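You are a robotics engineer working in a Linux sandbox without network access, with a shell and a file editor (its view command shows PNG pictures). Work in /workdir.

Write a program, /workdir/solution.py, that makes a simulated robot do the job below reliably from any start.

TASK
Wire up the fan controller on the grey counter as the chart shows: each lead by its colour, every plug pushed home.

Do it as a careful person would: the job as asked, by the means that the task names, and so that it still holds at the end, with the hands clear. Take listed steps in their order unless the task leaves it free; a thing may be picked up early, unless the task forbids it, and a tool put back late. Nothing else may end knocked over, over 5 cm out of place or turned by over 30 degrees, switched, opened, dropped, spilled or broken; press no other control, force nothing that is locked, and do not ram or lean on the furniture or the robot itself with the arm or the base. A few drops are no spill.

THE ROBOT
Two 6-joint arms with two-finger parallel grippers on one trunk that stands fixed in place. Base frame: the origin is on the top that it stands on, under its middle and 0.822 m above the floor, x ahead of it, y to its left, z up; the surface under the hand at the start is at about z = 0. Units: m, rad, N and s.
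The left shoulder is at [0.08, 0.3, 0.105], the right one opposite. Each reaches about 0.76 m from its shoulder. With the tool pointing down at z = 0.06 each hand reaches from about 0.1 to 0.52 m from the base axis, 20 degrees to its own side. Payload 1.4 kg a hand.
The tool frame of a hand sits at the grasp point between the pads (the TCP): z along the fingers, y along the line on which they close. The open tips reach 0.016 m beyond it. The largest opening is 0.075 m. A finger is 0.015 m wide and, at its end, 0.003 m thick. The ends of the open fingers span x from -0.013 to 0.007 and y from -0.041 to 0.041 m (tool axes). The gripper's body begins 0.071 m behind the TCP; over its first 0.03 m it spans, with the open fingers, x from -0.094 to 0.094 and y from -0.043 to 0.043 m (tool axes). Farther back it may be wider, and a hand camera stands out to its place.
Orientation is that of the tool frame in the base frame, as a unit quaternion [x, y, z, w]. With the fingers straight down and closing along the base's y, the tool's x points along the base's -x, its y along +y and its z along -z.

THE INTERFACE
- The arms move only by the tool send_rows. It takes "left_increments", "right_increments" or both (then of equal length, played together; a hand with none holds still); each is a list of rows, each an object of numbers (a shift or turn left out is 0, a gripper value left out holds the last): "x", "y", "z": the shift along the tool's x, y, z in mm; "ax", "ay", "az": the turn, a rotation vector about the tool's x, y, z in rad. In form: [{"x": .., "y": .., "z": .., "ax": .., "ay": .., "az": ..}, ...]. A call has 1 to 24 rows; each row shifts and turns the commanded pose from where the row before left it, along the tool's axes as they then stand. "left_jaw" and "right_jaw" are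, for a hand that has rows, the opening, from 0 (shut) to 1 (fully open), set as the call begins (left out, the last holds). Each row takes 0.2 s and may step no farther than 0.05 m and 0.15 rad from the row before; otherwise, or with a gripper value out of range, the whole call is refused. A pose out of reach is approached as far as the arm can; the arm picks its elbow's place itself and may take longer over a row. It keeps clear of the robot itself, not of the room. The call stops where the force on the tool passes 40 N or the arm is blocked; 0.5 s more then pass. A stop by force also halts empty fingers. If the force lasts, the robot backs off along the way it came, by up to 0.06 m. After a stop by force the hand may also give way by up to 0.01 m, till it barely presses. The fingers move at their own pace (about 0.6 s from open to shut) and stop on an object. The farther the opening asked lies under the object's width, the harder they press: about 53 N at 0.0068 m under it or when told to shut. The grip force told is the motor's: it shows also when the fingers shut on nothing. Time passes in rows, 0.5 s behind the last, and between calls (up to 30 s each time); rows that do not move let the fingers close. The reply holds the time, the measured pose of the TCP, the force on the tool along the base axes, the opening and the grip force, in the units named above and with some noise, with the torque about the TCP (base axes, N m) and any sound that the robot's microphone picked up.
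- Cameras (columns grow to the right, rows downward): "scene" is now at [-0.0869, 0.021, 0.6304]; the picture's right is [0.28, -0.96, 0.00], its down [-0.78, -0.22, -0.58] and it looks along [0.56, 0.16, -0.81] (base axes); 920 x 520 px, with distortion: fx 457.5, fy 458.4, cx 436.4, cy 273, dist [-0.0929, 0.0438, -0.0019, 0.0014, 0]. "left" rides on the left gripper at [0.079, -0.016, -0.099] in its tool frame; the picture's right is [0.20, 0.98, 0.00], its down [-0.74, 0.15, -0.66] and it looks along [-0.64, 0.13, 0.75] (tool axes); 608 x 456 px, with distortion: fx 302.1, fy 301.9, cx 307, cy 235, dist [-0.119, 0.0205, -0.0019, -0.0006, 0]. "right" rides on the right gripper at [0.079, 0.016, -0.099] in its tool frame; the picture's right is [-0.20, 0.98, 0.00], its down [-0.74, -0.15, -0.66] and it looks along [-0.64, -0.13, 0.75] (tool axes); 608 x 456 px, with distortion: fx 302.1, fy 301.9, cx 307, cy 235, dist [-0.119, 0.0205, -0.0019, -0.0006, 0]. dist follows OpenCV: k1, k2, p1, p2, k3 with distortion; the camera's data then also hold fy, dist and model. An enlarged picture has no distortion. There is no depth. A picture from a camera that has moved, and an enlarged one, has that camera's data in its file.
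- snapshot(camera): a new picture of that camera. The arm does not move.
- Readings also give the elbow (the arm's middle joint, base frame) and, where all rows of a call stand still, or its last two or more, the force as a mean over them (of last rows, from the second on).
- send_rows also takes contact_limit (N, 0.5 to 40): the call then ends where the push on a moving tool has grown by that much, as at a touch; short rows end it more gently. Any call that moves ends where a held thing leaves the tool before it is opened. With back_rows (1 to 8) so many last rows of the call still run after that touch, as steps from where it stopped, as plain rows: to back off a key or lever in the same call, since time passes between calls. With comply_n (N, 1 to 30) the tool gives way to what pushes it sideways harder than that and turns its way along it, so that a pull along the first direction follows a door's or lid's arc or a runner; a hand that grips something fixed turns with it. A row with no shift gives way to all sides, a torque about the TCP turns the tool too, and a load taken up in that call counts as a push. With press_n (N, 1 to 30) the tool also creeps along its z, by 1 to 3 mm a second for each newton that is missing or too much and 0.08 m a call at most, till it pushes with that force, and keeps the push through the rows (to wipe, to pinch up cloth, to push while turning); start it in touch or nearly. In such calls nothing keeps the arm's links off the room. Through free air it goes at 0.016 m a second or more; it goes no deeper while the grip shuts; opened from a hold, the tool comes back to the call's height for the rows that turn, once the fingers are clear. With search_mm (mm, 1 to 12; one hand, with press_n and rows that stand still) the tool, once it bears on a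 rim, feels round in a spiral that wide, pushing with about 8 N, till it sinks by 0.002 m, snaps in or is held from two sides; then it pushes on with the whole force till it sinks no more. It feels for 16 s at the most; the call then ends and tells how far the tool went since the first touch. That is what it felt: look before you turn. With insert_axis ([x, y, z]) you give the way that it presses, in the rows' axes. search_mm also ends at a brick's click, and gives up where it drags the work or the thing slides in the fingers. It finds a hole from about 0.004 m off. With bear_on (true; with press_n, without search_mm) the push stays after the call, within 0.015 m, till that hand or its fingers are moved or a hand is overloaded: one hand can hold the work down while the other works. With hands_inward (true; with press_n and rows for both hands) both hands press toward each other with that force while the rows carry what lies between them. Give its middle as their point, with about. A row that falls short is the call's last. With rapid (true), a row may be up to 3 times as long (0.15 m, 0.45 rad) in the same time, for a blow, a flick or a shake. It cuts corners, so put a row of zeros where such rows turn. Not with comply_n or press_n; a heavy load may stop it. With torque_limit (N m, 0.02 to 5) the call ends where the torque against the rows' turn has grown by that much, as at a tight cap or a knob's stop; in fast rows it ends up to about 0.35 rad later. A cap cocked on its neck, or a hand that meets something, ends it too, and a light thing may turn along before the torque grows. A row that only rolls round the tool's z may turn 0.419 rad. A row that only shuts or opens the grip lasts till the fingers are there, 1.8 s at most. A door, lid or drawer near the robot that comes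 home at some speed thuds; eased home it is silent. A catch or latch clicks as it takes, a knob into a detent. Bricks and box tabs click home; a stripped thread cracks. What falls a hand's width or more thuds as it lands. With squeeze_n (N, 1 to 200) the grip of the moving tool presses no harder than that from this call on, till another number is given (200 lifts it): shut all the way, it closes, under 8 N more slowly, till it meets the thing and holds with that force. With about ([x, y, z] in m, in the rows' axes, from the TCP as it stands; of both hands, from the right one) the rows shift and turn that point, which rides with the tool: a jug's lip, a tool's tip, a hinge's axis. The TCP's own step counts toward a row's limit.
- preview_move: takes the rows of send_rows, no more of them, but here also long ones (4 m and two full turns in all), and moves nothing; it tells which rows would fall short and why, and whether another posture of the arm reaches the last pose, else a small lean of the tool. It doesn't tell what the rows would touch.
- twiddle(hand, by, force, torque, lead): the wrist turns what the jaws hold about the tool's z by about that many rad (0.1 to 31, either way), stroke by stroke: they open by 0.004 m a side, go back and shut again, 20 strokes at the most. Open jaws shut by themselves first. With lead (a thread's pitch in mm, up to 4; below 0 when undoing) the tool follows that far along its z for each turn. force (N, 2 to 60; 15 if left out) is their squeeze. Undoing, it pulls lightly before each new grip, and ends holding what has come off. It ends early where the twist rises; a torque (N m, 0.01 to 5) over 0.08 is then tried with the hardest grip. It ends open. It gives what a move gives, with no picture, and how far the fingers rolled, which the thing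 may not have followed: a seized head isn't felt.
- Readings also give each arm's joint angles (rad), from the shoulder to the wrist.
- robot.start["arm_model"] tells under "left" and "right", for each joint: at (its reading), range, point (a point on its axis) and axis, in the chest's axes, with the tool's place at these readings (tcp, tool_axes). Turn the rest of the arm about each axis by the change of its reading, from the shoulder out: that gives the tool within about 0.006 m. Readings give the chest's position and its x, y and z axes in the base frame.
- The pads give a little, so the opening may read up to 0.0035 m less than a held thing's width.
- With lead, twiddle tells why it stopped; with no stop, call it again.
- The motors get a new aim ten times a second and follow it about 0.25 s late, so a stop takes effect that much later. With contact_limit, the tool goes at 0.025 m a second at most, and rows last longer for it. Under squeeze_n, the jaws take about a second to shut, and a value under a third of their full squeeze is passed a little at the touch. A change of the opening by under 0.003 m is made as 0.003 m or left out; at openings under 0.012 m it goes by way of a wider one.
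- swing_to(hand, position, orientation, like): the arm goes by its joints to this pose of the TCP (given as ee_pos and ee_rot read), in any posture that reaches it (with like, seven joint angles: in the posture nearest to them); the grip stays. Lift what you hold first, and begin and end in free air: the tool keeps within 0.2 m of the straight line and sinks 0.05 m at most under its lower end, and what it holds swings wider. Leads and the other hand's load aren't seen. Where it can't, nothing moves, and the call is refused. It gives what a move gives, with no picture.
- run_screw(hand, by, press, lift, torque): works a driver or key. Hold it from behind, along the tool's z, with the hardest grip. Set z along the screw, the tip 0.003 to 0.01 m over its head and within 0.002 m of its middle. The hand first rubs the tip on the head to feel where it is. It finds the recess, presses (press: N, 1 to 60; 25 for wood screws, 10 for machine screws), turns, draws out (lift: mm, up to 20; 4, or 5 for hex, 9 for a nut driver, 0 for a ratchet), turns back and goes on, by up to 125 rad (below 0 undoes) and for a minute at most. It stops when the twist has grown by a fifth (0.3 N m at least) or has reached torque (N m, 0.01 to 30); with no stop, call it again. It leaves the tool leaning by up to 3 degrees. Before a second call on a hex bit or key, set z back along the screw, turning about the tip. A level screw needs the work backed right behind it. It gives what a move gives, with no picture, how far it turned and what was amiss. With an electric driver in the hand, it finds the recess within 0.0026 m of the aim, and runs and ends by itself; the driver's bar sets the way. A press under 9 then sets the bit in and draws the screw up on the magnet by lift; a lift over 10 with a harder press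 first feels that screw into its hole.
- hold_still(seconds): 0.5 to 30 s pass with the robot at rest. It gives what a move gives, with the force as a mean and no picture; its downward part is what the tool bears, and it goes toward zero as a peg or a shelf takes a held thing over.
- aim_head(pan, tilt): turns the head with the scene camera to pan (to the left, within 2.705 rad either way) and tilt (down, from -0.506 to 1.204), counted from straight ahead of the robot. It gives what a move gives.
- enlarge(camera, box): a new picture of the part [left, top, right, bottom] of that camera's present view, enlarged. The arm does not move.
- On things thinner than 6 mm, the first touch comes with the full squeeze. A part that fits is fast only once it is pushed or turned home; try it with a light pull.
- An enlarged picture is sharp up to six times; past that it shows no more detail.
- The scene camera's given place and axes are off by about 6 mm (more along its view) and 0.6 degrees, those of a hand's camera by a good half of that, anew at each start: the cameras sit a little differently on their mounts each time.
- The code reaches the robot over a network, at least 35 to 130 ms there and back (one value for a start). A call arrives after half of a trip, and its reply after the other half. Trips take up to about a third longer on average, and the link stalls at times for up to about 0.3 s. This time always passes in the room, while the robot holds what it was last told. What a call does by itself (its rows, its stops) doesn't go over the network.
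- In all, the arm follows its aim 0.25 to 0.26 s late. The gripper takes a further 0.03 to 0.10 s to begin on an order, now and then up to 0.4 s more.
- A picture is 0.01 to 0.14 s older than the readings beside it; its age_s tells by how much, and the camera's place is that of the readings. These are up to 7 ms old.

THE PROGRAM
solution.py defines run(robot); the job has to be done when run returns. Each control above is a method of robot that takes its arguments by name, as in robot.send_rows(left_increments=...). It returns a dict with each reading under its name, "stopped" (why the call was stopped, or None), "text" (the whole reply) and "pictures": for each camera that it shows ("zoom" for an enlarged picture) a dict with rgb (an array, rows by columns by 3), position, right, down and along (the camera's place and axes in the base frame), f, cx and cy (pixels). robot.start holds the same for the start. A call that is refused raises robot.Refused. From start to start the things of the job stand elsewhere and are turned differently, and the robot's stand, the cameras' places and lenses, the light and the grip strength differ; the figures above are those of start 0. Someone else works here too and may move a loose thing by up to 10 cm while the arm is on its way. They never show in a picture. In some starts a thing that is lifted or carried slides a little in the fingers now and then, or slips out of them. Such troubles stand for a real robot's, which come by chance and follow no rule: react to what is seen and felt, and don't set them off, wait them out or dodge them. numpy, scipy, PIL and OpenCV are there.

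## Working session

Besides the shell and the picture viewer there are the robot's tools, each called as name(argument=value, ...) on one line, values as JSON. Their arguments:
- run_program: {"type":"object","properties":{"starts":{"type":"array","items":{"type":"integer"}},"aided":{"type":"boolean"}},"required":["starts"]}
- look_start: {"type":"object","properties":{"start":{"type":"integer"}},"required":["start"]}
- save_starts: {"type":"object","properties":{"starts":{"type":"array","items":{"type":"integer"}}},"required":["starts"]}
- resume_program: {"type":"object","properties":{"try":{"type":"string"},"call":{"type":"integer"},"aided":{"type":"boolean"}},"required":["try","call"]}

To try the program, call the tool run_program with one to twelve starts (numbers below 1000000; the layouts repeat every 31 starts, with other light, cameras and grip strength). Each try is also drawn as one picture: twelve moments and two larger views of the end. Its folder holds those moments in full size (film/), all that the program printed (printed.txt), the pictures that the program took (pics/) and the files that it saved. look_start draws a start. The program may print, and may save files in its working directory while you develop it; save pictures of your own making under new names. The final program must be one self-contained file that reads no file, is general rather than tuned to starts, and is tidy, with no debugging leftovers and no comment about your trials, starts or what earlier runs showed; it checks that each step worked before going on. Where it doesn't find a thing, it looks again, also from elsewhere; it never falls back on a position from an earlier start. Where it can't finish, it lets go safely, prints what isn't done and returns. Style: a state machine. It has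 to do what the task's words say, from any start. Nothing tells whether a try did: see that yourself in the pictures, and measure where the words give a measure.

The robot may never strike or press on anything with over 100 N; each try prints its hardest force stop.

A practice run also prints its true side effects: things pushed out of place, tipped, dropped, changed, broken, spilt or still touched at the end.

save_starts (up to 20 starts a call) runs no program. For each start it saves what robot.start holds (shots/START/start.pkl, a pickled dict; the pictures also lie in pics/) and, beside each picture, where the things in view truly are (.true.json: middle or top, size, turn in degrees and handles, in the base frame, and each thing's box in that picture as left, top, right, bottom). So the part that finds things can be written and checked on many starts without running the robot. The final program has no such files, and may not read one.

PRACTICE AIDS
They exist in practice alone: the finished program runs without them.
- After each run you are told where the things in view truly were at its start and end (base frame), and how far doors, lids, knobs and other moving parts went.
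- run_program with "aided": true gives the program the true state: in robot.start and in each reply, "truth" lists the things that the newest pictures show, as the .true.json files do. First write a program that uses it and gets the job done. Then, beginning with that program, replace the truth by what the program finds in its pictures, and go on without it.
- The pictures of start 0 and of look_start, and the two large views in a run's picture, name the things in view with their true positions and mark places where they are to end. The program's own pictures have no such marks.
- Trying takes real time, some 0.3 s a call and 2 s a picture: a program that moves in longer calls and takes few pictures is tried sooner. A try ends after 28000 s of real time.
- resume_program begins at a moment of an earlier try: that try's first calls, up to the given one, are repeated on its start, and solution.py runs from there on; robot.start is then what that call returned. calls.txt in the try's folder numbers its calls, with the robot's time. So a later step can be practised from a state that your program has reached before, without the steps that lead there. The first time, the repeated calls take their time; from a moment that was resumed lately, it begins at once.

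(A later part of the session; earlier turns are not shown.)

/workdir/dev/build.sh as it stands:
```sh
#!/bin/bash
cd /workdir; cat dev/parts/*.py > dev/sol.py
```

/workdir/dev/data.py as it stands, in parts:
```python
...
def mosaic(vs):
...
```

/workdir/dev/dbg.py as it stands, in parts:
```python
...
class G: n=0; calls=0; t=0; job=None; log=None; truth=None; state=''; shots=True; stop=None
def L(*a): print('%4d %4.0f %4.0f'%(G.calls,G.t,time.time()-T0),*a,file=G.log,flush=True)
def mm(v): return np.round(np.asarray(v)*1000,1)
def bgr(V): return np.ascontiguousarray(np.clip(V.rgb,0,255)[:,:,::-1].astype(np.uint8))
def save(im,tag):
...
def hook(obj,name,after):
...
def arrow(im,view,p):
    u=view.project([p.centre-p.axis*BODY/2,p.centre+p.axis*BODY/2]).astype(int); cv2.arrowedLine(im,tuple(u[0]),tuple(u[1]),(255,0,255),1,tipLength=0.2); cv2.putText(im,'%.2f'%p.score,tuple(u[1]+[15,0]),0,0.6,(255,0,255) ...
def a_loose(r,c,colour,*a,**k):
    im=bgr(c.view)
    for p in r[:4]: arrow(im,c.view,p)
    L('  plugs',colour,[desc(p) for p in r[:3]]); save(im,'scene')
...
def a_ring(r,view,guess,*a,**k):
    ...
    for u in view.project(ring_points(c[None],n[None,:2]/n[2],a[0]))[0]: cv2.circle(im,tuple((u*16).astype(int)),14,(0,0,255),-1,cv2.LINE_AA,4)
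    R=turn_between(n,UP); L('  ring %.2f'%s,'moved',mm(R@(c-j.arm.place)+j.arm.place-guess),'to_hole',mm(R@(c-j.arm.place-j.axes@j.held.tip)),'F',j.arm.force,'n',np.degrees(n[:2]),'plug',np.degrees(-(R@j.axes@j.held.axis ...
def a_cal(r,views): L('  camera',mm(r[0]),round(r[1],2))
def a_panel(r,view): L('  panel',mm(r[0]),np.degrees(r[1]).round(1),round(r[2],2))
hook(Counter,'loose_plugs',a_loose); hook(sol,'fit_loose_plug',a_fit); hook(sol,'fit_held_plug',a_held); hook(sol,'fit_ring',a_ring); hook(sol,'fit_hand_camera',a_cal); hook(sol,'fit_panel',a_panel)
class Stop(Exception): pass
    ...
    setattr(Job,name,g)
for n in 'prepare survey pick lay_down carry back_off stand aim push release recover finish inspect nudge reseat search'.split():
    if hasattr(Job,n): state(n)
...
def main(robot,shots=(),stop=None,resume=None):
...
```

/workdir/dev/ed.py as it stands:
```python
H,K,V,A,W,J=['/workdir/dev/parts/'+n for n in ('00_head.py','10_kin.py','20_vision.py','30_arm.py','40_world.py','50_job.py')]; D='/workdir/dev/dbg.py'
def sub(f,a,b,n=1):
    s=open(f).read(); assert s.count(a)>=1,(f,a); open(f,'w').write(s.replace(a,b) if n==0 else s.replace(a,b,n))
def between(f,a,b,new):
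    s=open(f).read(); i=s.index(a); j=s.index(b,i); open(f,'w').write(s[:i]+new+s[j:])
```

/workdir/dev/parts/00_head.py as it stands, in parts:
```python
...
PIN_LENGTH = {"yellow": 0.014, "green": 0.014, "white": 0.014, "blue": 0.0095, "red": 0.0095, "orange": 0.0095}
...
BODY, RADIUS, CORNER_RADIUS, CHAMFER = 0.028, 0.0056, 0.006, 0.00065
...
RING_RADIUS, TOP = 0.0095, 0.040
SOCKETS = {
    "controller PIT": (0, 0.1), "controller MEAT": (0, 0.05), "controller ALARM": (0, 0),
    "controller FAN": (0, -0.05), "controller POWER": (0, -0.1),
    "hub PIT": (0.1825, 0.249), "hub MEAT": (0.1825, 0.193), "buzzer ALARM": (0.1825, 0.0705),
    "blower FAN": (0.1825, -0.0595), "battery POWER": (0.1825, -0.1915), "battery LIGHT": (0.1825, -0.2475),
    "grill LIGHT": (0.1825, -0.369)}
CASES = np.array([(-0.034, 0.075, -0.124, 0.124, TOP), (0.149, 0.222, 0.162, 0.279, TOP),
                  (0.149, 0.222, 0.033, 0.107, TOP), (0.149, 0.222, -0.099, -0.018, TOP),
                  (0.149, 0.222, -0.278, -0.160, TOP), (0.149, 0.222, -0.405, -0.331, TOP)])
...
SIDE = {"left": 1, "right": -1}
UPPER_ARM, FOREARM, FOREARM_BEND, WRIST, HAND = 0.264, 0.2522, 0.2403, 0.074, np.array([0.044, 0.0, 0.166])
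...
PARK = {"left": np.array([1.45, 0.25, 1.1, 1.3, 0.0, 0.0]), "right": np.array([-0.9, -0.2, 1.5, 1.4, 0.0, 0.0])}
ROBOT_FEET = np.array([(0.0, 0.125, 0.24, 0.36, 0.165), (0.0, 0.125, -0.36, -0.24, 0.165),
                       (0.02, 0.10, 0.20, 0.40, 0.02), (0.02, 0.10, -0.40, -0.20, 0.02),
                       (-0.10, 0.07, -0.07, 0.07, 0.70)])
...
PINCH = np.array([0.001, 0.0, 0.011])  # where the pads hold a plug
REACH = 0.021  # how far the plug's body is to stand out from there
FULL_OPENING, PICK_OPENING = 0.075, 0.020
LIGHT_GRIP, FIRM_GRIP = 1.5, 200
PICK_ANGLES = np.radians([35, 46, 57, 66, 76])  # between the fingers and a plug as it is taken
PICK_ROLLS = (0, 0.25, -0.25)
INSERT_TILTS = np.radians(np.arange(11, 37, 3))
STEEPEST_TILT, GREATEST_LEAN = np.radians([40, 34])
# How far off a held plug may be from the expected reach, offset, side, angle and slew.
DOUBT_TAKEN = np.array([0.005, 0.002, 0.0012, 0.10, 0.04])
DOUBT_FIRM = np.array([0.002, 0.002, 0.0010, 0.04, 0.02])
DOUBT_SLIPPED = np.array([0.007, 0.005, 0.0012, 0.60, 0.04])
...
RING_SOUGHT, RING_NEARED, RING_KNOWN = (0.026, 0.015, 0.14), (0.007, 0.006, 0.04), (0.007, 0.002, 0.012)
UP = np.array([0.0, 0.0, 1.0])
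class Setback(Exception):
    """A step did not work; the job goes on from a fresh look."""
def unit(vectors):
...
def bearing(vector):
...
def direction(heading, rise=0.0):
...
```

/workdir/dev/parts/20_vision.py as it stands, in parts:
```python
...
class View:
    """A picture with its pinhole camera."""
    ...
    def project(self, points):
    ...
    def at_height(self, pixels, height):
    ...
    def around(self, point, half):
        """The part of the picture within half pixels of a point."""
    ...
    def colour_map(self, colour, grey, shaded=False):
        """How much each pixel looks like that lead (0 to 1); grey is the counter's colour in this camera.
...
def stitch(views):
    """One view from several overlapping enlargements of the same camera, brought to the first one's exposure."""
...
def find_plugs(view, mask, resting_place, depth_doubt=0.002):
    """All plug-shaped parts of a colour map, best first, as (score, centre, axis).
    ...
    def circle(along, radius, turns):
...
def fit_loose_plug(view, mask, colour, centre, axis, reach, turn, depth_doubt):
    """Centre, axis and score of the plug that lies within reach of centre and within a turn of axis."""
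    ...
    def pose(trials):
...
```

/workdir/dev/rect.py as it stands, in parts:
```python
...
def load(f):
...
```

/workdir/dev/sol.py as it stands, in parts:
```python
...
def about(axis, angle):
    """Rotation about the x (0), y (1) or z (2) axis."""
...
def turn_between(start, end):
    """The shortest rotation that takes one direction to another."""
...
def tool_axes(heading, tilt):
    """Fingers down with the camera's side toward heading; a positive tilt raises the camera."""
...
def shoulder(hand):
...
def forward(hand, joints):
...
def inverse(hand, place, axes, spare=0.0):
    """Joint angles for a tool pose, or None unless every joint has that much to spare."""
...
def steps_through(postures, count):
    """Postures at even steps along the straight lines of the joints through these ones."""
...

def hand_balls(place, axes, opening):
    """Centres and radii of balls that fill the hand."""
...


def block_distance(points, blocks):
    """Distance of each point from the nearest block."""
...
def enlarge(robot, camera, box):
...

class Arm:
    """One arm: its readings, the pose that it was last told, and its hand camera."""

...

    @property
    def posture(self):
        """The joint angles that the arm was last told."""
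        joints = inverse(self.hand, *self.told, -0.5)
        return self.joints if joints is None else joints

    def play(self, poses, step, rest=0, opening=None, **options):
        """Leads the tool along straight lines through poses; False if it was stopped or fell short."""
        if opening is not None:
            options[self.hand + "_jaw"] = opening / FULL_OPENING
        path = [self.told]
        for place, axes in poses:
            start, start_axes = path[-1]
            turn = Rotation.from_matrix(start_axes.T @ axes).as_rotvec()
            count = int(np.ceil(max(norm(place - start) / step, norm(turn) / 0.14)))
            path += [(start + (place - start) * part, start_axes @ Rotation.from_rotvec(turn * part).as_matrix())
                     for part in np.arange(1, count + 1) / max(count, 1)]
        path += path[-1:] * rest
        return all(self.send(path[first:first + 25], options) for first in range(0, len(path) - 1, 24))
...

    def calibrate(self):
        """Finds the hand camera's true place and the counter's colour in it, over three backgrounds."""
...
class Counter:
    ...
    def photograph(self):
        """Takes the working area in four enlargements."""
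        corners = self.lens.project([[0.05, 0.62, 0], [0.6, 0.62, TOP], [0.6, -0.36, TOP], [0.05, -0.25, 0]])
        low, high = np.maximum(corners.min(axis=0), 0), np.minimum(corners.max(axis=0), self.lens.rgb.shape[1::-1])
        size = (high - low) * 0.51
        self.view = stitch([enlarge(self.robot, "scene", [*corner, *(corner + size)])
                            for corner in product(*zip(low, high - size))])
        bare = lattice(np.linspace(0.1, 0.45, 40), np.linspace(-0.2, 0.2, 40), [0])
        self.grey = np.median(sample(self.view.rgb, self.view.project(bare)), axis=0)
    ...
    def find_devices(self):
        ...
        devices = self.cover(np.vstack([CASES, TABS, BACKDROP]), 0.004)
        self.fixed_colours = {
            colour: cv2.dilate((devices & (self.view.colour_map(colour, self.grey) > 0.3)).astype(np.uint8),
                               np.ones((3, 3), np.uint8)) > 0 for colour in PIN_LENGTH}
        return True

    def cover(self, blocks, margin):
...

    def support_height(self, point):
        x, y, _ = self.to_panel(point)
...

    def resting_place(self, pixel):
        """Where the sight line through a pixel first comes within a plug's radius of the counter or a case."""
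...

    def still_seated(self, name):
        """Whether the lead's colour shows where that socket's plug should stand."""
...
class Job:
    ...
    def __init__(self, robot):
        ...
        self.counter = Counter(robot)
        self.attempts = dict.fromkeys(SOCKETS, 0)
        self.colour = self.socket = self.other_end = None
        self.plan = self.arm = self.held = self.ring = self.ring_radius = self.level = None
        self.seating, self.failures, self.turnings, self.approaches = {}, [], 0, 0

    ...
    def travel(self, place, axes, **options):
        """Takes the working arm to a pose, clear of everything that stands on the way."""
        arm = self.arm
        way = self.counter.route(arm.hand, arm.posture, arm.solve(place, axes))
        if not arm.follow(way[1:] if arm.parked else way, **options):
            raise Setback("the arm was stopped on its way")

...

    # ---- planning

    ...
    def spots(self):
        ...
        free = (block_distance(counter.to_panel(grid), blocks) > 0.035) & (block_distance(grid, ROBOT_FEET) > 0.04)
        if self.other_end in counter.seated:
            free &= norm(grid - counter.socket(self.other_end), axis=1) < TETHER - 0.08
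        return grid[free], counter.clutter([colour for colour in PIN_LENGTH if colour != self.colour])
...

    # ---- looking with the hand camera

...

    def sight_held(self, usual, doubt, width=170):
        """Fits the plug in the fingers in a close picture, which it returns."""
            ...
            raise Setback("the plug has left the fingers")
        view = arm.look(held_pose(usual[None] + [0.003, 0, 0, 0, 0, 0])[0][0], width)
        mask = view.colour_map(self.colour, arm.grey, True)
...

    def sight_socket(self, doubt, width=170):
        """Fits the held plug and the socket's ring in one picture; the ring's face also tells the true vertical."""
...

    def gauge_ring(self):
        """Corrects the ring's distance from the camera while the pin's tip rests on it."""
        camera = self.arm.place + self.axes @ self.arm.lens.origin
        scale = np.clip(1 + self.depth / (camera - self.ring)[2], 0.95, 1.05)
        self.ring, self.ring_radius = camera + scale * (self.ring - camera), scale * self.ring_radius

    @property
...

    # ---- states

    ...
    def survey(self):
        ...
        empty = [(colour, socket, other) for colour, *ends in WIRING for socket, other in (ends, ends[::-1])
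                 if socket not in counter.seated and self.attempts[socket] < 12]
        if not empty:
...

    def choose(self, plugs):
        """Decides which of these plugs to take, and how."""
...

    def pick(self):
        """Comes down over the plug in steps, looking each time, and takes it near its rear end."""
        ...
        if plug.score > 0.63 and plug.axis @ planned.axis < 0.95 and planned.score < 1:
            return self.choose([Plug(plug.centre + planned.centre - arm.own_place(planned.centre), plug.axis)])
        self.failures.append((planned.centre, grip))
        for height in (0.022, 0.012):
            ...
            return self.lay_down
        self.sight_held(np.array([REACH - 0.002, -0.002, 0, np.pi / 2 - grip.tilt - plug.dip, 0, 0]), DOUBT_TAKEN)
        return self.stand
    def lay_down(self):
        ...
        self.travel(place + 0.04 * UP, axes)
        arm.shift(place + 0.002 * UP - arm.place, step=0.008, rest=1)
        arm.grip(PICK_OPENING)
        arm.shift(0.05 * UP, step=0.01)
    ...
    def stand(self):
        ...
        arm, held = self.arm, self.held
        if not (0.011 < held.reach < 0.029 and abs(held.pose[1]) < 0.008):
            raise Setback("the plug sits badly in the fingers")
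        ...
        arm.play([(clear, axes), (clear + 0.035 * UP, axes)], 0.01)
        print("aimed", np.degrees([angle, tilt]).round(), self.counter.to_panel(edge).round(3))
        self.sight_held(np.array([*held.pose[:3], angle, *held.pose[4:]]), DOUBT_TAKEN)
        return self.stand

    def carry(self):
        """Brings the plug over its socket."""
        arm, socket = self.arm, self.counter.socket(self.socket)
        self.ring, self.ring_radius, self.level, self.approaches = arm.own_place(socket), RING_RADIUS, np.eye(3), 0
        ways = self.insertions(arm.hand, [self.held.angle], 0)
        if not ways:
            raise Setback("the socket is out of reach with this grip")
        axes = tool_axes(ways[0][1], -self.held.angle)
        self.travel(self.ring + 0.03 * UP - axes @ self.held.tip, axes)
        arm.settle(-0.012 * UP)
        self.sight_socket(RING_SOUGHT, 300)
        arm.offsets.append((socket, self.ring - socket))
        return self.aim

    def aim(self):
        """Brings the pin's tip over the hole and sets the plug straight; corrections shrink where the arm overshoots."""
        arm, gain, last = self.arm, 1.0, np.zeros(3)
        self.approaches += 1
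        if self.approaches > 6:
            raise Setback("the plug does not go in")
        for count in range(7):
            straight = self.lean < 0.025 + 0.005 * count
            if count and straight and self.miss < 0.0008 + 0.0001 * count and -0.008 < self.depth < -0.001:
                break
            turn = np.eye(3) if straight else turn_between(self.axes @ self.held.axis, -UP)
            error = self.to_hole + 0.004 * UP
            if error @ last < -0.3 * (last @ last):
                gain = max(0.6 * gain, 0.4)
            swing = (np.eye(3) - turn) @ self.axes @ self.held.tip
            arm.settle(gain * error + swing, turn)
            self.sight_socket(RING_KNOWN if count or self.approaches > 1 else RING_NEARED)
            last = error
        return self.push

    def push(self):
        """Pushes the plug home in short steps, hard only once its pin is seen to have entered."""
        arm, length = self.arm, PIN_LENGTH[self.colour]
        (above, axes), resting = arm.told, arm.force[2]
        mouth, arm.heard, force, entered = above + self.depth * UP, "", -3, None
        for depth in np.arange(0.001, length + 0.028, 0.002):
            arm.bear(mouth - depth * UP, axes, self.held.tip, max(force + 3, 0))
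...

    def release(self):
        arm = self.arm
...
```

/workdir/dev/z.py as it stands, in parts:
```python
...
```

View /workdir/view/m0.png

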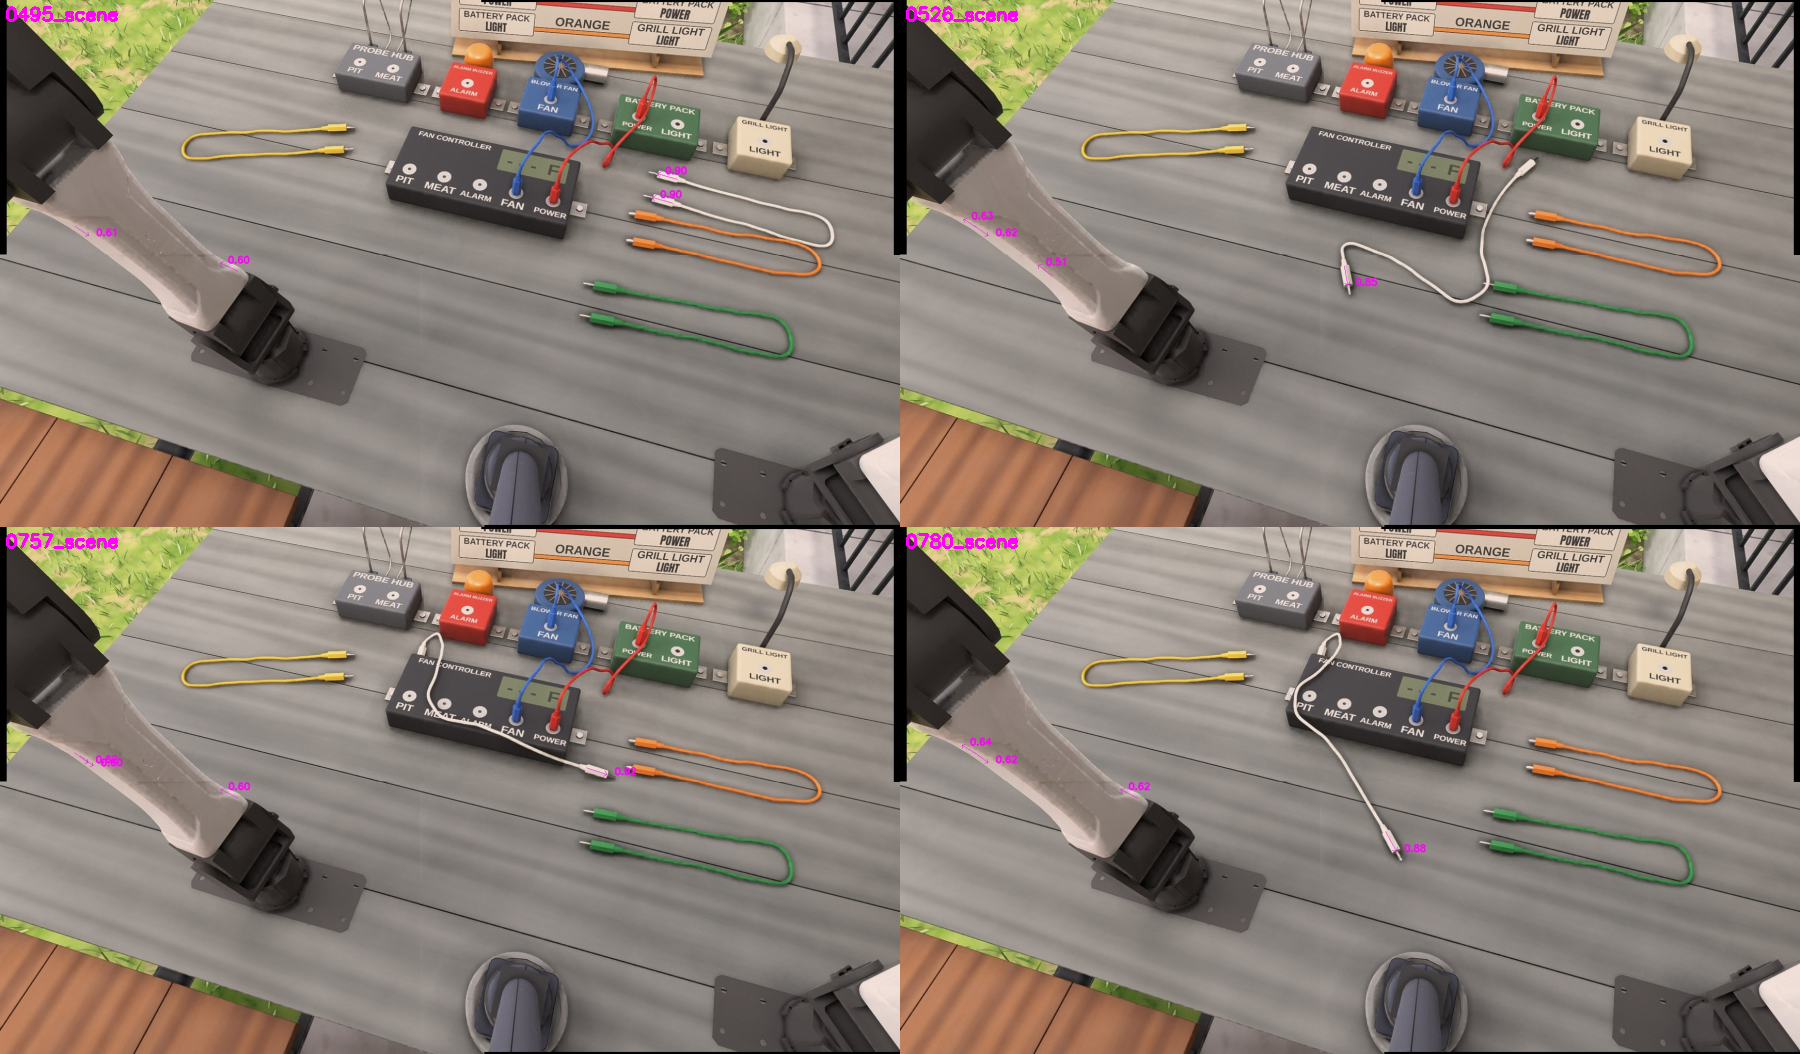

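```bash
cd /workdir
python - <<'E'
import sys; sys.path.insert(0,'dev')
from ed import *
sub(H,'DOUBT_TAKEN = np.array([0.005, 0.002, 0.0012, 0.10, 0.04])','DOUBT_TAKEN = np.array([0.005, 0.004, 0.0012, 0.18, 0.04])')
sub(H,'DOUBT_FIRM = np.array([0.002, 0.002, 0.0010, 0.04, 0.02])','DOUBT_FIRM = np.array([0.0007, 0.0007, 0.0008, 0.03, 0.02])')
sub(K,'def hand_balls(','''def link_points(hand, joints):
    """Points along the upper arm and the forearm."""
    place, axes = forward(hand, joints)
    elbow = shoulder(hand) + about(2, joints[0]) @ [0.02 + UPPER_ARM * np.sin(joints[1]), 0, UPPER_ARM * np.cos(joints[1])]
    return np.array(steps_through([shoulder(hand), elbow, place - axes @ HAND], 12))


def hand_balls(''')
sub(A,'''class Arm:
''','''def mosaic(robot, camera, low, high):
    """The part of a camera's view between two corners, taken in four enlargements."""
    size = (high - low) * 0.51
    return stitch([enlarge(robot, camera, [*corner, *(corner + size)]) for corner in product(*zip(low, high - size))])


class Arm:
''')
sub(A,'''    def calibrate(self):''','''    def look_round(self):
        """All that the hand camera sees, in the base frame."""
        view = mosaic(self.robot, self.hand, np.zeros(2), np.array(self.lens.rgb.shape[1::-1]))
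        return self.in_base(View(view.rgb, self.lens.origin, self.lens.axes, view.focal, view.centre), self.axes)

    def calibrate(self):''')
s=open(A).read()
s+='''

class Stroke:
    """A straight push of a pin's tip, down from where the arm stands, in steps of two millimetres."""

    def __init__(self, arm, tip, gap):
        self.arm, self.tip, self.travel = arm, tip, gap - 0.001
        (self.start, self.axes), self.resting = arm.told, arm.force[2]
        self.force, self.touched, arm.heard = 0, False, ""

    @property
    def snapped(self):
        return "snap" in self.arm.heard

    def advance(self, steps, limit):
        """Goes on by that many steps at most; True if the force has reached its limit. A snap lowers the limit."""
        for _ in range(steps):
            self.travel += 0.002
            self.arm.bear(self.start - self.travel * UP, self.axes, self.tip, (self.force + 3) * self.touched)
            self.force = self.arm.force[2] - self.resting
            self.touched |= self.force > TOUCH_FORCE
            if self.arm.stopped or self.force > min(limit, HOME_FORCE if self.snapped else limit):
                return True
        return False

    def ease(self):
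        """Takes the load off and leaves the pin where it is."""
        self.arm.bear(self.start - (self.travel - 0.0005 * self.force) * UP, self.axes, self.tip, 0)
'''
open(A,'w').write(s)
sub(H,'PICK_ANGLES =','TOUCH_FORCE, ENTRY_FORCE, HOME_FORCE, GREATEST_FORCE = 4.5, 11, 15, 23\nPICK_ANGLES =')

between(W,'        size = (high - low) * 0.51','        bare = lattice','''        self.view = mosaic(self.robot, "scene", low, high)
''')
sub(W,'"""Takes the working area in four enlargements."""','"""Takes a sharp picture of the working area."""')
between(W,'''        self.fixed_colours = {
''','''        return True
''','''        for colour in PIN_LENGTH:
            fixed = (devices & (self.view.colour_map(colour, self.grey) > 0.3)).astype(np.uint8)
            for point in np.vstack([link_points(hand, PARK[hand]) for hand in SIDE]):
                cv2.circle(fixed, self.view.project(point).astype(int).tolist(), int(0.04 * self.view.scale(point)), 1, -1)
            self.fixed_colours[colour] = cv2.dilate(fixed, np.ones((3, 3), np.uint8)) > 0
''')
between(W,'    def resting_place(','    def still_seated','''    def resting_place(self, view, pixel):
        """Where the sight line through a pixel first comes within a plug's radius of the counter or a case."""
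        points = np.array([view.at_height(pixel, height) for height in np.linspace(TOP + 0.006, 0.006, 21)])
        meets = block_distance(self.to_panel(points), CASES) < 0.0062
        point = points[meets.argmax() if meets.any() else -1]
        on_counter = 0 < point[0] < self.origin[0] + 0.27 and -0.45 < point[1] < 0.68
        return point if on_counter and block_distance(point, ROBOT_FEET) > 0 else None

    def in_sight(self, points):
        """Whether the scene camera sees these points, and a plug's length round them, past the cases."""
        rays = self.view.origin - points
        return block_distance(self.to_panel(points + rays * TOP / rays[:, 2:]), CASES) > 0.02

    def loose_plugs(self, colour, view, mask, grey):
        """The plugs of that colour that are in no socket, judged by their outline and their edges; the likeliest first."""
        standing = [view.project(self.socket(name) + BODY / 2 * UP)
                    for name, seated in self.seated.items() if seated == colour]
        plugs = []
        for outline, centre, axis in find_plugs(view, mask, lambda pixel: self.resting_place(view, pixel))[:6]:
            if all(norm(view.project(centre) - pixel) > 0.014 * view.scale(centre) for pixel in standing):
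                part = view.around(centre, int(0.06 * view.scale(centre)))
                centre, axis, score = fit_loose_plug(part, part.colour_map(colour, grey, True), colour,
                                                     centre, axis, 0.006, 0.3, 0.003)
                plugs.append(Plug(centre, axis, (outline + score) / 2))
        plugs.sort(key=lambda plug: -plug.score)
        return [plug for plug in plugs[:3] if plug.score > max(plugs[0].score - 0.15, 0.62)]

''')
between(W,'    def support_height','    def resting_place','')
sub(J,'''        if self.other_end in counter.seated:
            free &=''','''        free &= counter.in_sight(grid)
        if self.other_end in counter.seated:
            free &=''')
sub(J,'self.attempts = dict.fromkeys(SOCKETS, 0)','self.attempts = dict.fromkeys(PIN_LENGTH, 0)')
sub(J,'self.ring_radius = self.level = None','self.ring_radius = self.level = self.stroke = None')
sub(J,'self.seating, self.failures, self.turnings, self.approaches = {}, [], 0, 0','self.seating, self.failures = {}, []\n        self.turnings = self.approaches = self.jams = 0')
sub(J,'def sight_held(self, usual, doubt, width=170):','def sight_held(self, usual, doubt, width=180):')
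sub(J,'usual[None] + [0.003, 0, 0, 0, 0, 0]','usual[None] - [0.004, 0, 0, 0, 0, 0]')
sub(J,'def sight_socket(self, doubt, width=170):','def sight_socket(self, doubt, width=180):')
between(J,'    def gauge_ring(self):','    @property\n    def axes','''    def gauge_ring(self):
        """Corrects the ring's distance from the camera while the pin's tip rests on it."""
        scale = np.clip(1 + self.depth / (self.camera - self.ring)[2], 0.95, 1.05)
        self.ring, self.ring_radius = self.camera + scale * (self.ring - self.camera), scale * self.ring_radius

''')
sub(J,'''    @property
    def to_hole''','''    @property
    def camera(self):
        return self.arm.place + self.axes @ self.arm.lens.origin

    @property
    def to_hole''')
between(J,'    @property\n    def lean','    # ---- states','''    @property
    def sunk(self):
        """How deep the pin looks to be in the hole and how far beside it, whatever their distances from the camera."""
        axis, sight = self.axes @ self.held.axis, self.ring - self.camera
        along, _, aside = np.linalg.solve(np.column_stack([axis, sight, unit(np.cross(axis, sight))]), self.to_hole)
        return -along, abs(aside)

    @property
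    def way_in(self):
        """Straight down; after a jam a little to and fro in the one direction that the camera judges less well."""
        return unit(0.07 * (0, 0, 1, -1)[self.jams % 4] * direction(bearing(self.axes[:, 0])) - UP)

    @property
    def lean(self):
        """How far the pin points from its way in."""
        return norm(self.axes @ self.held.axis - self.way_in)

''')
between(J,'''                 if socket not in counter.seated and self.attempts''','    def choose','''                 if socket not in counter.seated and self.attempts[colour] < 20]
        if not empty:
            return self.finish
        self.colour, self.socket, self.other_end = min(empty, key=lambda entry: self.attempts[entry[0]] // 14)
        self.attempts[self.colour] += 1
        self.seating = self.seating_grips()
        plugs = counter.loose_plugs(self.colour, counter.view, counter.colour_map(self.colour), counter.grey)
        return self.choose([plug for plug in plugs if self.failed_at(plug) < 4]) or self.search

    def search(self):
        """Looks for the plug with the hand cameras, from above and behind the cases."""
        counter = self.counter
        stations = [counter.to_base([x, y, 0]) for x, y in ((0.11, 0.2), (0.11, 0.02), (0.11, -0.2), (-0.1, 0.25), (-0.1, -0.15))]
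        for station in sorted(stations, key=lambda station: norm(station - counter.socket(self.socket))):
            self.use(self.arms["left" if station[1] > 0 else "right"])
            arm, heading = self.arm, bearing(shoulder(self.arm.hand) - station)
            posture = arm.solve(station + 0.08 * direction(heading) + 0.23 * UP, tool_axes(heading, -0.2))
            if not arm.follow([at_height(arm.hand, arm.posture, 0.23), posture]):
                raise Setback("the arm was stopped on its way")
            view = arm.look_round()
            grey = arm.grey * np.median(view.rgb) / arm.grey.mean()
            if state := self.choose(counter.loose_plugs(self.colour, view, view.colour_map(self.colour, grey), grey)):
                return state
        self.attempts[self.colour] += 3
        raise Setback("no plug is seen where a hand can take it")

''')
between(J,'    def choose','    def pick','')
sub(J,'    # ---- looking with the hand camera','''    def failed_at(self, plug):
        """How often a plug was tried for at this place."""
        return sum(norm(centre - plug.centre) < 0.015 for centre, _ in self.failures)

    def choose(self, plugs):
        """Decides which of these plugs to take, and how; the state that takes it, or None."""
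        plans = [plan for plug in plugs for plan in self.plans(plug)]
        if not plans:
            return None
        self.plan = min(plans, key=lambda plan: plan.cost - 6 * min(plan.plug.score, 0.8))
        self.use(self.arms[self.plan.grip.hand])
        self.held, self.turnings = None, 0
        return self.pick

    # ---- looking with the hand camera''')
sub(J,'    # ---- planning','''    def use(self, arm):
        """Makes this the working arm, with the other one out of its way."""
        for other in self.arms.values():
            if other is not arm:
                self.park(other)
        self.arm = arm

    # ---- planning''')
sub(J,'''            return self.choose([Plug(plug.centre + planned.centre - arm.own_place(planned.centre), plug.axis)])
''','''            if state := self.choose([Plug(plug.centre + planned.centre - arm.own_place(planned.centre), plug.axis)]):
                return state
''')
sub(J,'[REACH - 0.002, -0.002, 0,','[REACH - 0.001, -0.004, 0,')
sub(J,'abs(held.pose[1]) < 0.008','abs(held.pose[1] + 0.003) < 0.010')
sub(J,'''        print("aimed", np.degrees([angle, tilt]).round(), self.counter.to_panel(edge).round(3))
        self.sight_held(np.array([*held.pose[:3], angle, *held.pose[4:]]), DOUBT_TAKEN)''','''        self.sight_held(held.pose + [0.002, -0.002, 0, angle + 0.14 - held.angle, 0, 0], DOUBT_TAKEN)''')
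sub(J,'''        arm.shift(place + 0.002 * UP - arm.place, step=0.008, rest=1)
''','''        hanging = max((axes @ (PINCH - self.held.tip))[2] - 0.003, 0) if self.held else 0
        arm.shift(place + (0.002 + hanging) * UP - arm.place, step=0.008, rest=1)
''')
between(J,'    def carry(self):','    def release(self):','''    def carry(self):
        """Brings the plug over its socket."""
        arm, socket = self.arm, self.counter.socket(self.socket)
        self.ring, self.ring_radius, self.level = arm.own_place(socket), RING_RADIUS, np.eye(3)
        self.approaches = self.jams = 0
        ways = self.insertions(arm.hand, [self.held.angle], 0)
        if not ways:
            raise Setback("the socket is out of reach with this grip")
        axes = tool_axes(ways[0][1], -self.held.angle)
        self.travel(self.ring + 0.03 * UP - axes @ self.held.tip, axes)
        arm.settle(-0.012 * UP)
        self.sight_socket(RING_SOUGHT, 330)
        self.sight_held(self.held.pose, DOUBT_TAKEN / 2)
        arm.offsets.append((socket, self.ring - socket))
        return self.aim

    def aim(self):
        """Brings the pin's tip over the hole and sets the plug straight; corrections shrink where the arm overshoots."""
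        arm, gain, last = self.arm, 1.0, np.zeros(3)
        self.approaches += 1
        if self.approaches > 10:
            raise Setback("the plug does not go in")
        for count in range(8):
            straight = self.lean < 0.025 + 0.004 * count
            if count and straight and self.miss < 0.0007 + 0.0001 * count and -0.007 < self.depth < -0.001:
                break
            turn = np.eye(3) if straight else turn_between(self.axes @ self.held.axis, self.way_in)
            error = self.to_hole + 0.004 * UP
            if error @ last < -0.3 * (last @ last):
                gain = max(0.6 * gain, 0.4)
            swing = (np.eye(3) - turn) @ self.axes @ self.held.tip
            arm.settle(gain * error + swing, turn)
            self.sight_socket(RING_KNOWN if count or self.approaches > 1 else RING_NEARED)
            last = error
        return self.enter

    def enter(self):
        """Lowers the pin into the hole; one that rests on the rim looks sunk too, but sinks no deeper under a push."""
        stroke = self.stroke = Stroke(self.arm, self.held.tip, -self.depth)
        stroke.advance(5, TOUCH_FORCE)
        self.sight_socket(RING_KNOWN)
        before, aside = self.sunk
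        if before > -0.001 and aside < 0.0013:
            stroke.advance(4, max(ENTRY_FORCE, stroke.force + 3))
            self.sight_socket(RING_KNOWN)
            sunk, aside = self.sunk
            if aside < 0.0015 and sunk > np.clip(before + 0.001, 0.002, 0.005):
                return self.push
        if stroke.touched and self.lean < 0.1:
            self.gauge_ring()
        return self.withdraw

    def push(self):
        """Pushes the plug home: till it has snapped in and stands firm, with its body down on the ring."""
        stroke, length = self.stroke, PIN_LENGTH[self.colour]
        for _ in range(5):
            firm = stroke.advance(3, GREATEST_FORCE)
            self.sight_socket(RING_KNOWN)
            sunk, aside = self.sunk
            if firm and aside < 0.002 and sunk > length - (0.002 if stroke.snapped else 0.0008):
                self.counter.seated[self.socket] = self.colour
                return self.release
            if firm or self.lean > 0.14:
                break
        self.jams += 1
        return self.withdraw

    def withdraw(self):
        """Lifts the pin off the socket; after a jam, high enough for a fresh look at the whole plug."""
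        arm, stroke = self.arm, self.stroke
        jammed = self.sunk[0] > 0.004 or self.lean > 0.1
        for rise in (0.014, 0.024) if jammed else (0.001, 0.008, 0.014):
            arm.play([(stroke.start + rise * UP, stroke.axes)], 0.003, rest=2)
            self.sight_socket(RING_KNOWN, 260 if jammed else 180)
            if self.depth < -0.002:
                break
        if jammed:
            self.sight_held(self.held.pose, DOUBT_TAKEN)
        if self.held.angle < INSERT_TILTS[0] - 0.15:
            raise Setback("the plug has folded in the fingers")
        return self.aim if self.held.angle < STEEPEST_TILT + 0.12 else self.stand

''')
sub(J,'''        arm = self.arm
        arm.grip(PICK_OPENING)
        arm.shift(-0.08''','''        arm = self.arm
        self.stroke.ease()
        arm.grip(PICK_OPENING)
        arm.shift(-0.08''')
# dbg
sub(D,"def a_loose(r,c,colour,*a,**k):\n    im=bgr(c.view)\n    for p in r[:4]: arrow(im,c.view,p)","def a_loose(r,c,colour,view,*a,**k):\n    im=bgr(view)\n    for p in r[:4]: arrow(im,view,p)")
sub(D,"aim push release","aim enter withdraw push release")
sub(D,"""'plug',np.degrees(-(R@j.axes@j.held.axis)[:2])); save(im,'held')""","""'plug',np.degrees(-(R@j.axes@j.held.axis)[:2])); save(im,'held')
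def a_sock(r,j,*a,**k):
    if G.state in('enter','push'): L('  sunk',mm(j.sunk),'F %.1f'%j.stroke.force,'travel',mm(j.stroke.travel),'snap'*j.stroke.snapped)
hook(Job,'sight_socket',a_sock)""")
sub(D,"""'F',j.arm.force,'n',np.degrees(n[:2]),""","")
E
sh dev/build.sh; cat > solution.py <<'E'
import sys; sys.path.insert(0,'/workdir/dev')
import dbg
def run(robot): dbg.main(robot,shots=('release',),stop=lambda j,n:sum(j.attempts.values())>=22 and n=='survey')
E
cat > /tmp/t11.py <<'E'
import sys; sys.path.insert(0,'/workdir/dev')
from fits import *
for o in [(0.338,0.13),(0.349,0.236),(0.287,0.13),(0.32,0.23)]:
  for x,y in ((0.11, 0.2), (0.11, 0.02), (0.11, -0.2), (-0.1, 0.25), (-0.1, -0.15)):
    st=np.array([o[0]+x,o[1]+y,0]); h='left' if st[1]>0 else 'right'; hd=bearing(shoulder(h)-st); ax=tool_axes(hd,-0.2); p=st+0.08*direction(hd)+0.23*UP
    j=inverse(h,p,ax,0.0); cam=p+ax@[0.079,0,-0.099]; d=ax@[-0.64,0,0.75]; hit=cam-d*cam[2]/d[2]
    print(o,(x,y),h,None if j is None else np.round(j,1),'looks at',np.round(hit-st,2),'cam',np.round(cam-st,2))
E
python /tmp/t11.py
```

```text
(0.338, 0.13) (0.11, 0.2) left None looks at [0.22 0.02 0.  ] cam [-0.18 -0.01  0.31]
(0.338, 0.13) (0.11, 0.02) left None looks at [ 0.21 -0.08  0.  ] cam [-0.17  0.06  0.31]
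(0.338, 0.13) (0.11, -0.2) right None looks at [0.19 0.11 0.  ] cam [-0.15 -0.09  0.31]
(0.338, 0.13) (-0.1, 0.25) left None looks at [0.2  0.09 0.  ] cam [-0.16 -0.07  0.31]
(0.338, 0.13) (-0.1, -0.15) right None looks at [0.12 0.19 0.  ] cam [-0.1  -0.15  0.31]
(0.349, 0.236) (0.11, 0.2) left None looks at [0.21 0.07 0.  ] cam [-0.17 -0.06  0.31]
(0.349, 0.236) (0.11, 0.02) left None looks at [ 0.22 -0.02  0.  ] cam [-0.18  0.02  0.31]
(0.349, 0.236) (0.11, -0.2) left None looks at [ 0.18 -0.12  0.  ] cam [-0.15  0.1   0.31]
(0.349, 0.236) (-0.1, 0.25) left None looks at [0.16 0.15 0.  ] cam [-0.13 -0.12  0.31]
(0.349, 0.236) (-0.1, -0.15) left None looks at [ 0.15 -0.17  0.  ] cam [-0.12  0.13  0.31]
(0.287, 0.13) (0.11, 0.2) left None looks at [0.22 0.02 0.  ] cam [-0.18 -0.02  0.31]
(0.287, 0.13) (0.11, 0.02) left None looks at [ 0.2  -0.09  0.  ] cam [-0.16  0.07  0.31]
(0.287, 0.13) (0.11, -0.2) right None looks at [0.18 0.12 0.  ] cam [-0.15 -0.1   0.31]
(0.287, 0.13) (-0.1, 0.25) left None looks at [0.19 0.12 0.  ] cam [-0.15 -0.09  0.31]
(0.287, 0.13) (-0.1, -0.15) right None looks at [0.09 0.2  0.  ] cam [-0.07 -0.16  0.31]
(0.32, 0.23) (0.11, 0.2) left None looks at [0.21 0.07 0.  ] cam [-0.17 -0.06  0.31]
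(0.32, 0.23) (0.11, 0.02) left None looks at [ 0.22 -0.03  0.  ] cam [-0.18  0.02  0.31]
(0.32, 0.23) (0.11, -0.2) left None looks at [ 0.18 -0.13  0.  ] cam [-0.14  0.1   0.31]
(0.32, 0.23) (-0.1, 0.25) left None looks at [0.15 0.16 0.  ] cam [-0.12 -0.13  0.31]
(0.32, 0.23) (-0.1, -0.15) left None looks at [ 0.13 -0.18  0.  ] cam [-0.1   0.14  0.31]
```

```bash
cd /workdir && python - <<'E'
import sys; sys.path.insert(0,'dev')
from ed import *
between(J,'        stations = [counter.to_base','            view = arm.look_round()','''        stations = counter.to_base([(0.11, 0.17, 0), (0.11, 0, 0), (0.11, -0.24, 0), (-0.1, 0.22, 0), (-0.1, -0.15, 0)])
        for station in sorted(stations, key=lambda station: norm(station - counter.socket(self.socket))):
            arm, posture = self.lookout(station)
            self.use(arm)
            if not arm.follow([at_height(arm.hand, arm.posture, LOOKOUT_HEIGHT + 0.02), posture]):
                raise Setback("the arm was stopped on its way")
''')
sub(J,'    def failed_at','''    def lookout(self, point):
        """The arm and posture whose camera looks at this point from nearest and most steeply, high over the leads."""
        options = []
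        for arm, turn, tilt, back in product(self.arms.values(), np.linspace(-1.6, 1.6, 5), (0.5, 0.2, -0.1, -0.4),
                                             np.arange(0, 0.5, 0.04)):
            home = bearing(shoulder(arm.hand) - point)
            place, axes = point + back * direction(home) + LOOKOUT_HEIGHT * UP, tool_axes(home + turn, tilt)
            sight = point - place - axes @ arm.lens.origin
            if (joints := inverse(arm.hand, place, axes, 0.05)) is not None and self.counter.clearance(place, axes) > 0.03:
                aside = arm.lens.axes[:2] @ axes.T @ unit(sight) + [0, 0.2]
                options.append((norm(sight[:2]) + abs(sight[0]) + 0.3 * norm(aside), arm, joints))
        return min(options, key=lambda option: option[0])[1:]

    def failed_at''')
sub(H,'TOUCH_FORCE,','LOOKOUT_HEIGHT = 0.19\nTOUCH_FORCE,')
E
sh dev/build.sh; cat /tmp/t10.py | head -20; cat > /tmp/t11.py <<'E'
import sys; sys.path.insert(0,'/workdir/dev')
from fits import *
class R: start=pickle.load(open('/workdir/shots/0/start.pkl','rb'))
j=Job(R); j.counter.axes=np.eye(3)
for o in [(0.338,0.13),(0.349,0.236),(0.287,0.13)]:
  j.counter.origin=np.array([*o,0])
  for x,y in [(0.11, 0.17), (0.11, 0), (0.11, -0.24), (-0.1, 0.22), (-0.1, -0.15)]:
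    st=np.array([o[0]+x,o[1]+y,0]); a,q=j.lookout(st); p,ax=forward(a.hand,q); cam=p+ax@a.lens.origin
    print(o,(x,y),a.hand,np.round(q,1),'cam',np.round(cam-st,2),'px',a.lens.project((st-p)@ax).round())
E
python /tmp/t11.py
```

```text
import sys; sys.path.insert(0,'/workdir/dev')
from fits import *
import time
print(forward('left',PARK['left'])[0])
class R: start=pickle.load(open('/workdir/shots/0/start.pkl','rb'))
j=Job(R); c=j.counter
for o in ((.338,.13),(.349,.236),(.32,.225),(.287,.13),(.349,.123),(.33,.19)):
    c.origin=np.array([*o,0]); c.axes=np.eye(3); c.seated={}; out=[]
    for col,*ends in WIRING:
        for s,e in (ends,ends[::-1]):
            j.colour,j.socket,j.other_end=col,s,e; t=time.time(); g=j.seating_grips()
            out.append(s[:3]+s.split()[1][:2]+':'+'/'.join(h[0]+''.join(str(int(np.degrees(a)+.1)//10) for hh,a in g if hh==h) for h in SIDE if any(hh==h for hh,a in g))); c.seated[s]=col
    print(o,' '.join(out),round(time.time()-t,2))
(0.338, 0.13) (0.11, 0.17) left [-0.   0.4  1.1  1.4 -0.3 -0.8] cam [-0.07 -0.09  0.25] px [327. -15.]
(0.338, 0.13) (0.11, 0) left [-0.4  0.5  0.9  1.5  0.3  0.8] cam [-0.05  0.1   0.25] px [327. -15.]
(0.338, 0.13) (0.11, -0.24) right [ 0.4  0.4  1.1  1.4 -0.3 -0.8] cam [-0.09 -0.12  0.25] px [260.  37.]
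(0.338, 0.13) (-0.1, 0.22) left [ 0.2 -0.4  1.9  1.4 -0.3 -0.9] cam [-0.04 -0.1   0.25] px [327. -15.]
(0.338, 0.13) (-0.1, -0.15) right [ 0.9  0.1  1.4  1.3 -0.3 -0.8] cam [ 0.01 -0.11  0.25] px [286. -12.]
(0.349, 0.236) (0.11, 0.17) left [ 0.2  0.5  1.   1.4 -0.3 -0.8] cam [-0.04 -0.1   0.25] px [327. -15.]
(0.349, 0.236) (0.11, 0) left [-0.1  0.4  1.   1.4  0.3  0.8] cam [-0.08  0.08  0.25] px [327. -15.]
(0.349, 0.236) (0.11, -0.24) left [-0.6  0.5  0.9  1.5  0.3  0.8] cam [-0.09  0.16  0.25] px [375.  75.]
(0.349, 0.236) (-0.1, 0.22) left [ 0.6 -0.2  1.7  1.3 -0.3 -0.8] cam [ 0.01 -0.11  0.25] px [327. -15.]
(0.349, 0.236) (-0.1, -0.15) left [-0.8 -0.1  1.6  1.3  0.3  0.8] cam [-0.01  0.11  0.25] px [327. -15.]
(0.287, 0.13) (0.11, 0.17) left [-0.1  0.1  1.4  1.3 -0.3 -0.8] cam [-0.07 -0.09  0.25] px [327. -15.]
(0.287, 0.13) (0.11, 0) left [-0.4  0.3  1.2  1.4  0.3  0.8] cam [-0.05  0.1   0.25] px [327. -15.]
(0.287, 0.13) (0.11, -0.24) right [ 0.5  0.4  1.1  1.4 -0.3 -0.8] cam [-0.04 -0.1   0.25] px [286. -12.]
(0.287, 0.13) (-0.1, 0.22) left [ 0.4 -0.7  2.   1.4 -0.  -0. ] cam [-0.1  -0.05  0.25] px [327. -15.]
(0.287, 0.13) (-0.1, -0.15) right [ 1.1 -0.1  1.7  1.3 -0.3 -0.8] cam [ 0.01 -0.15  0.25] px [260.  37.]
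```

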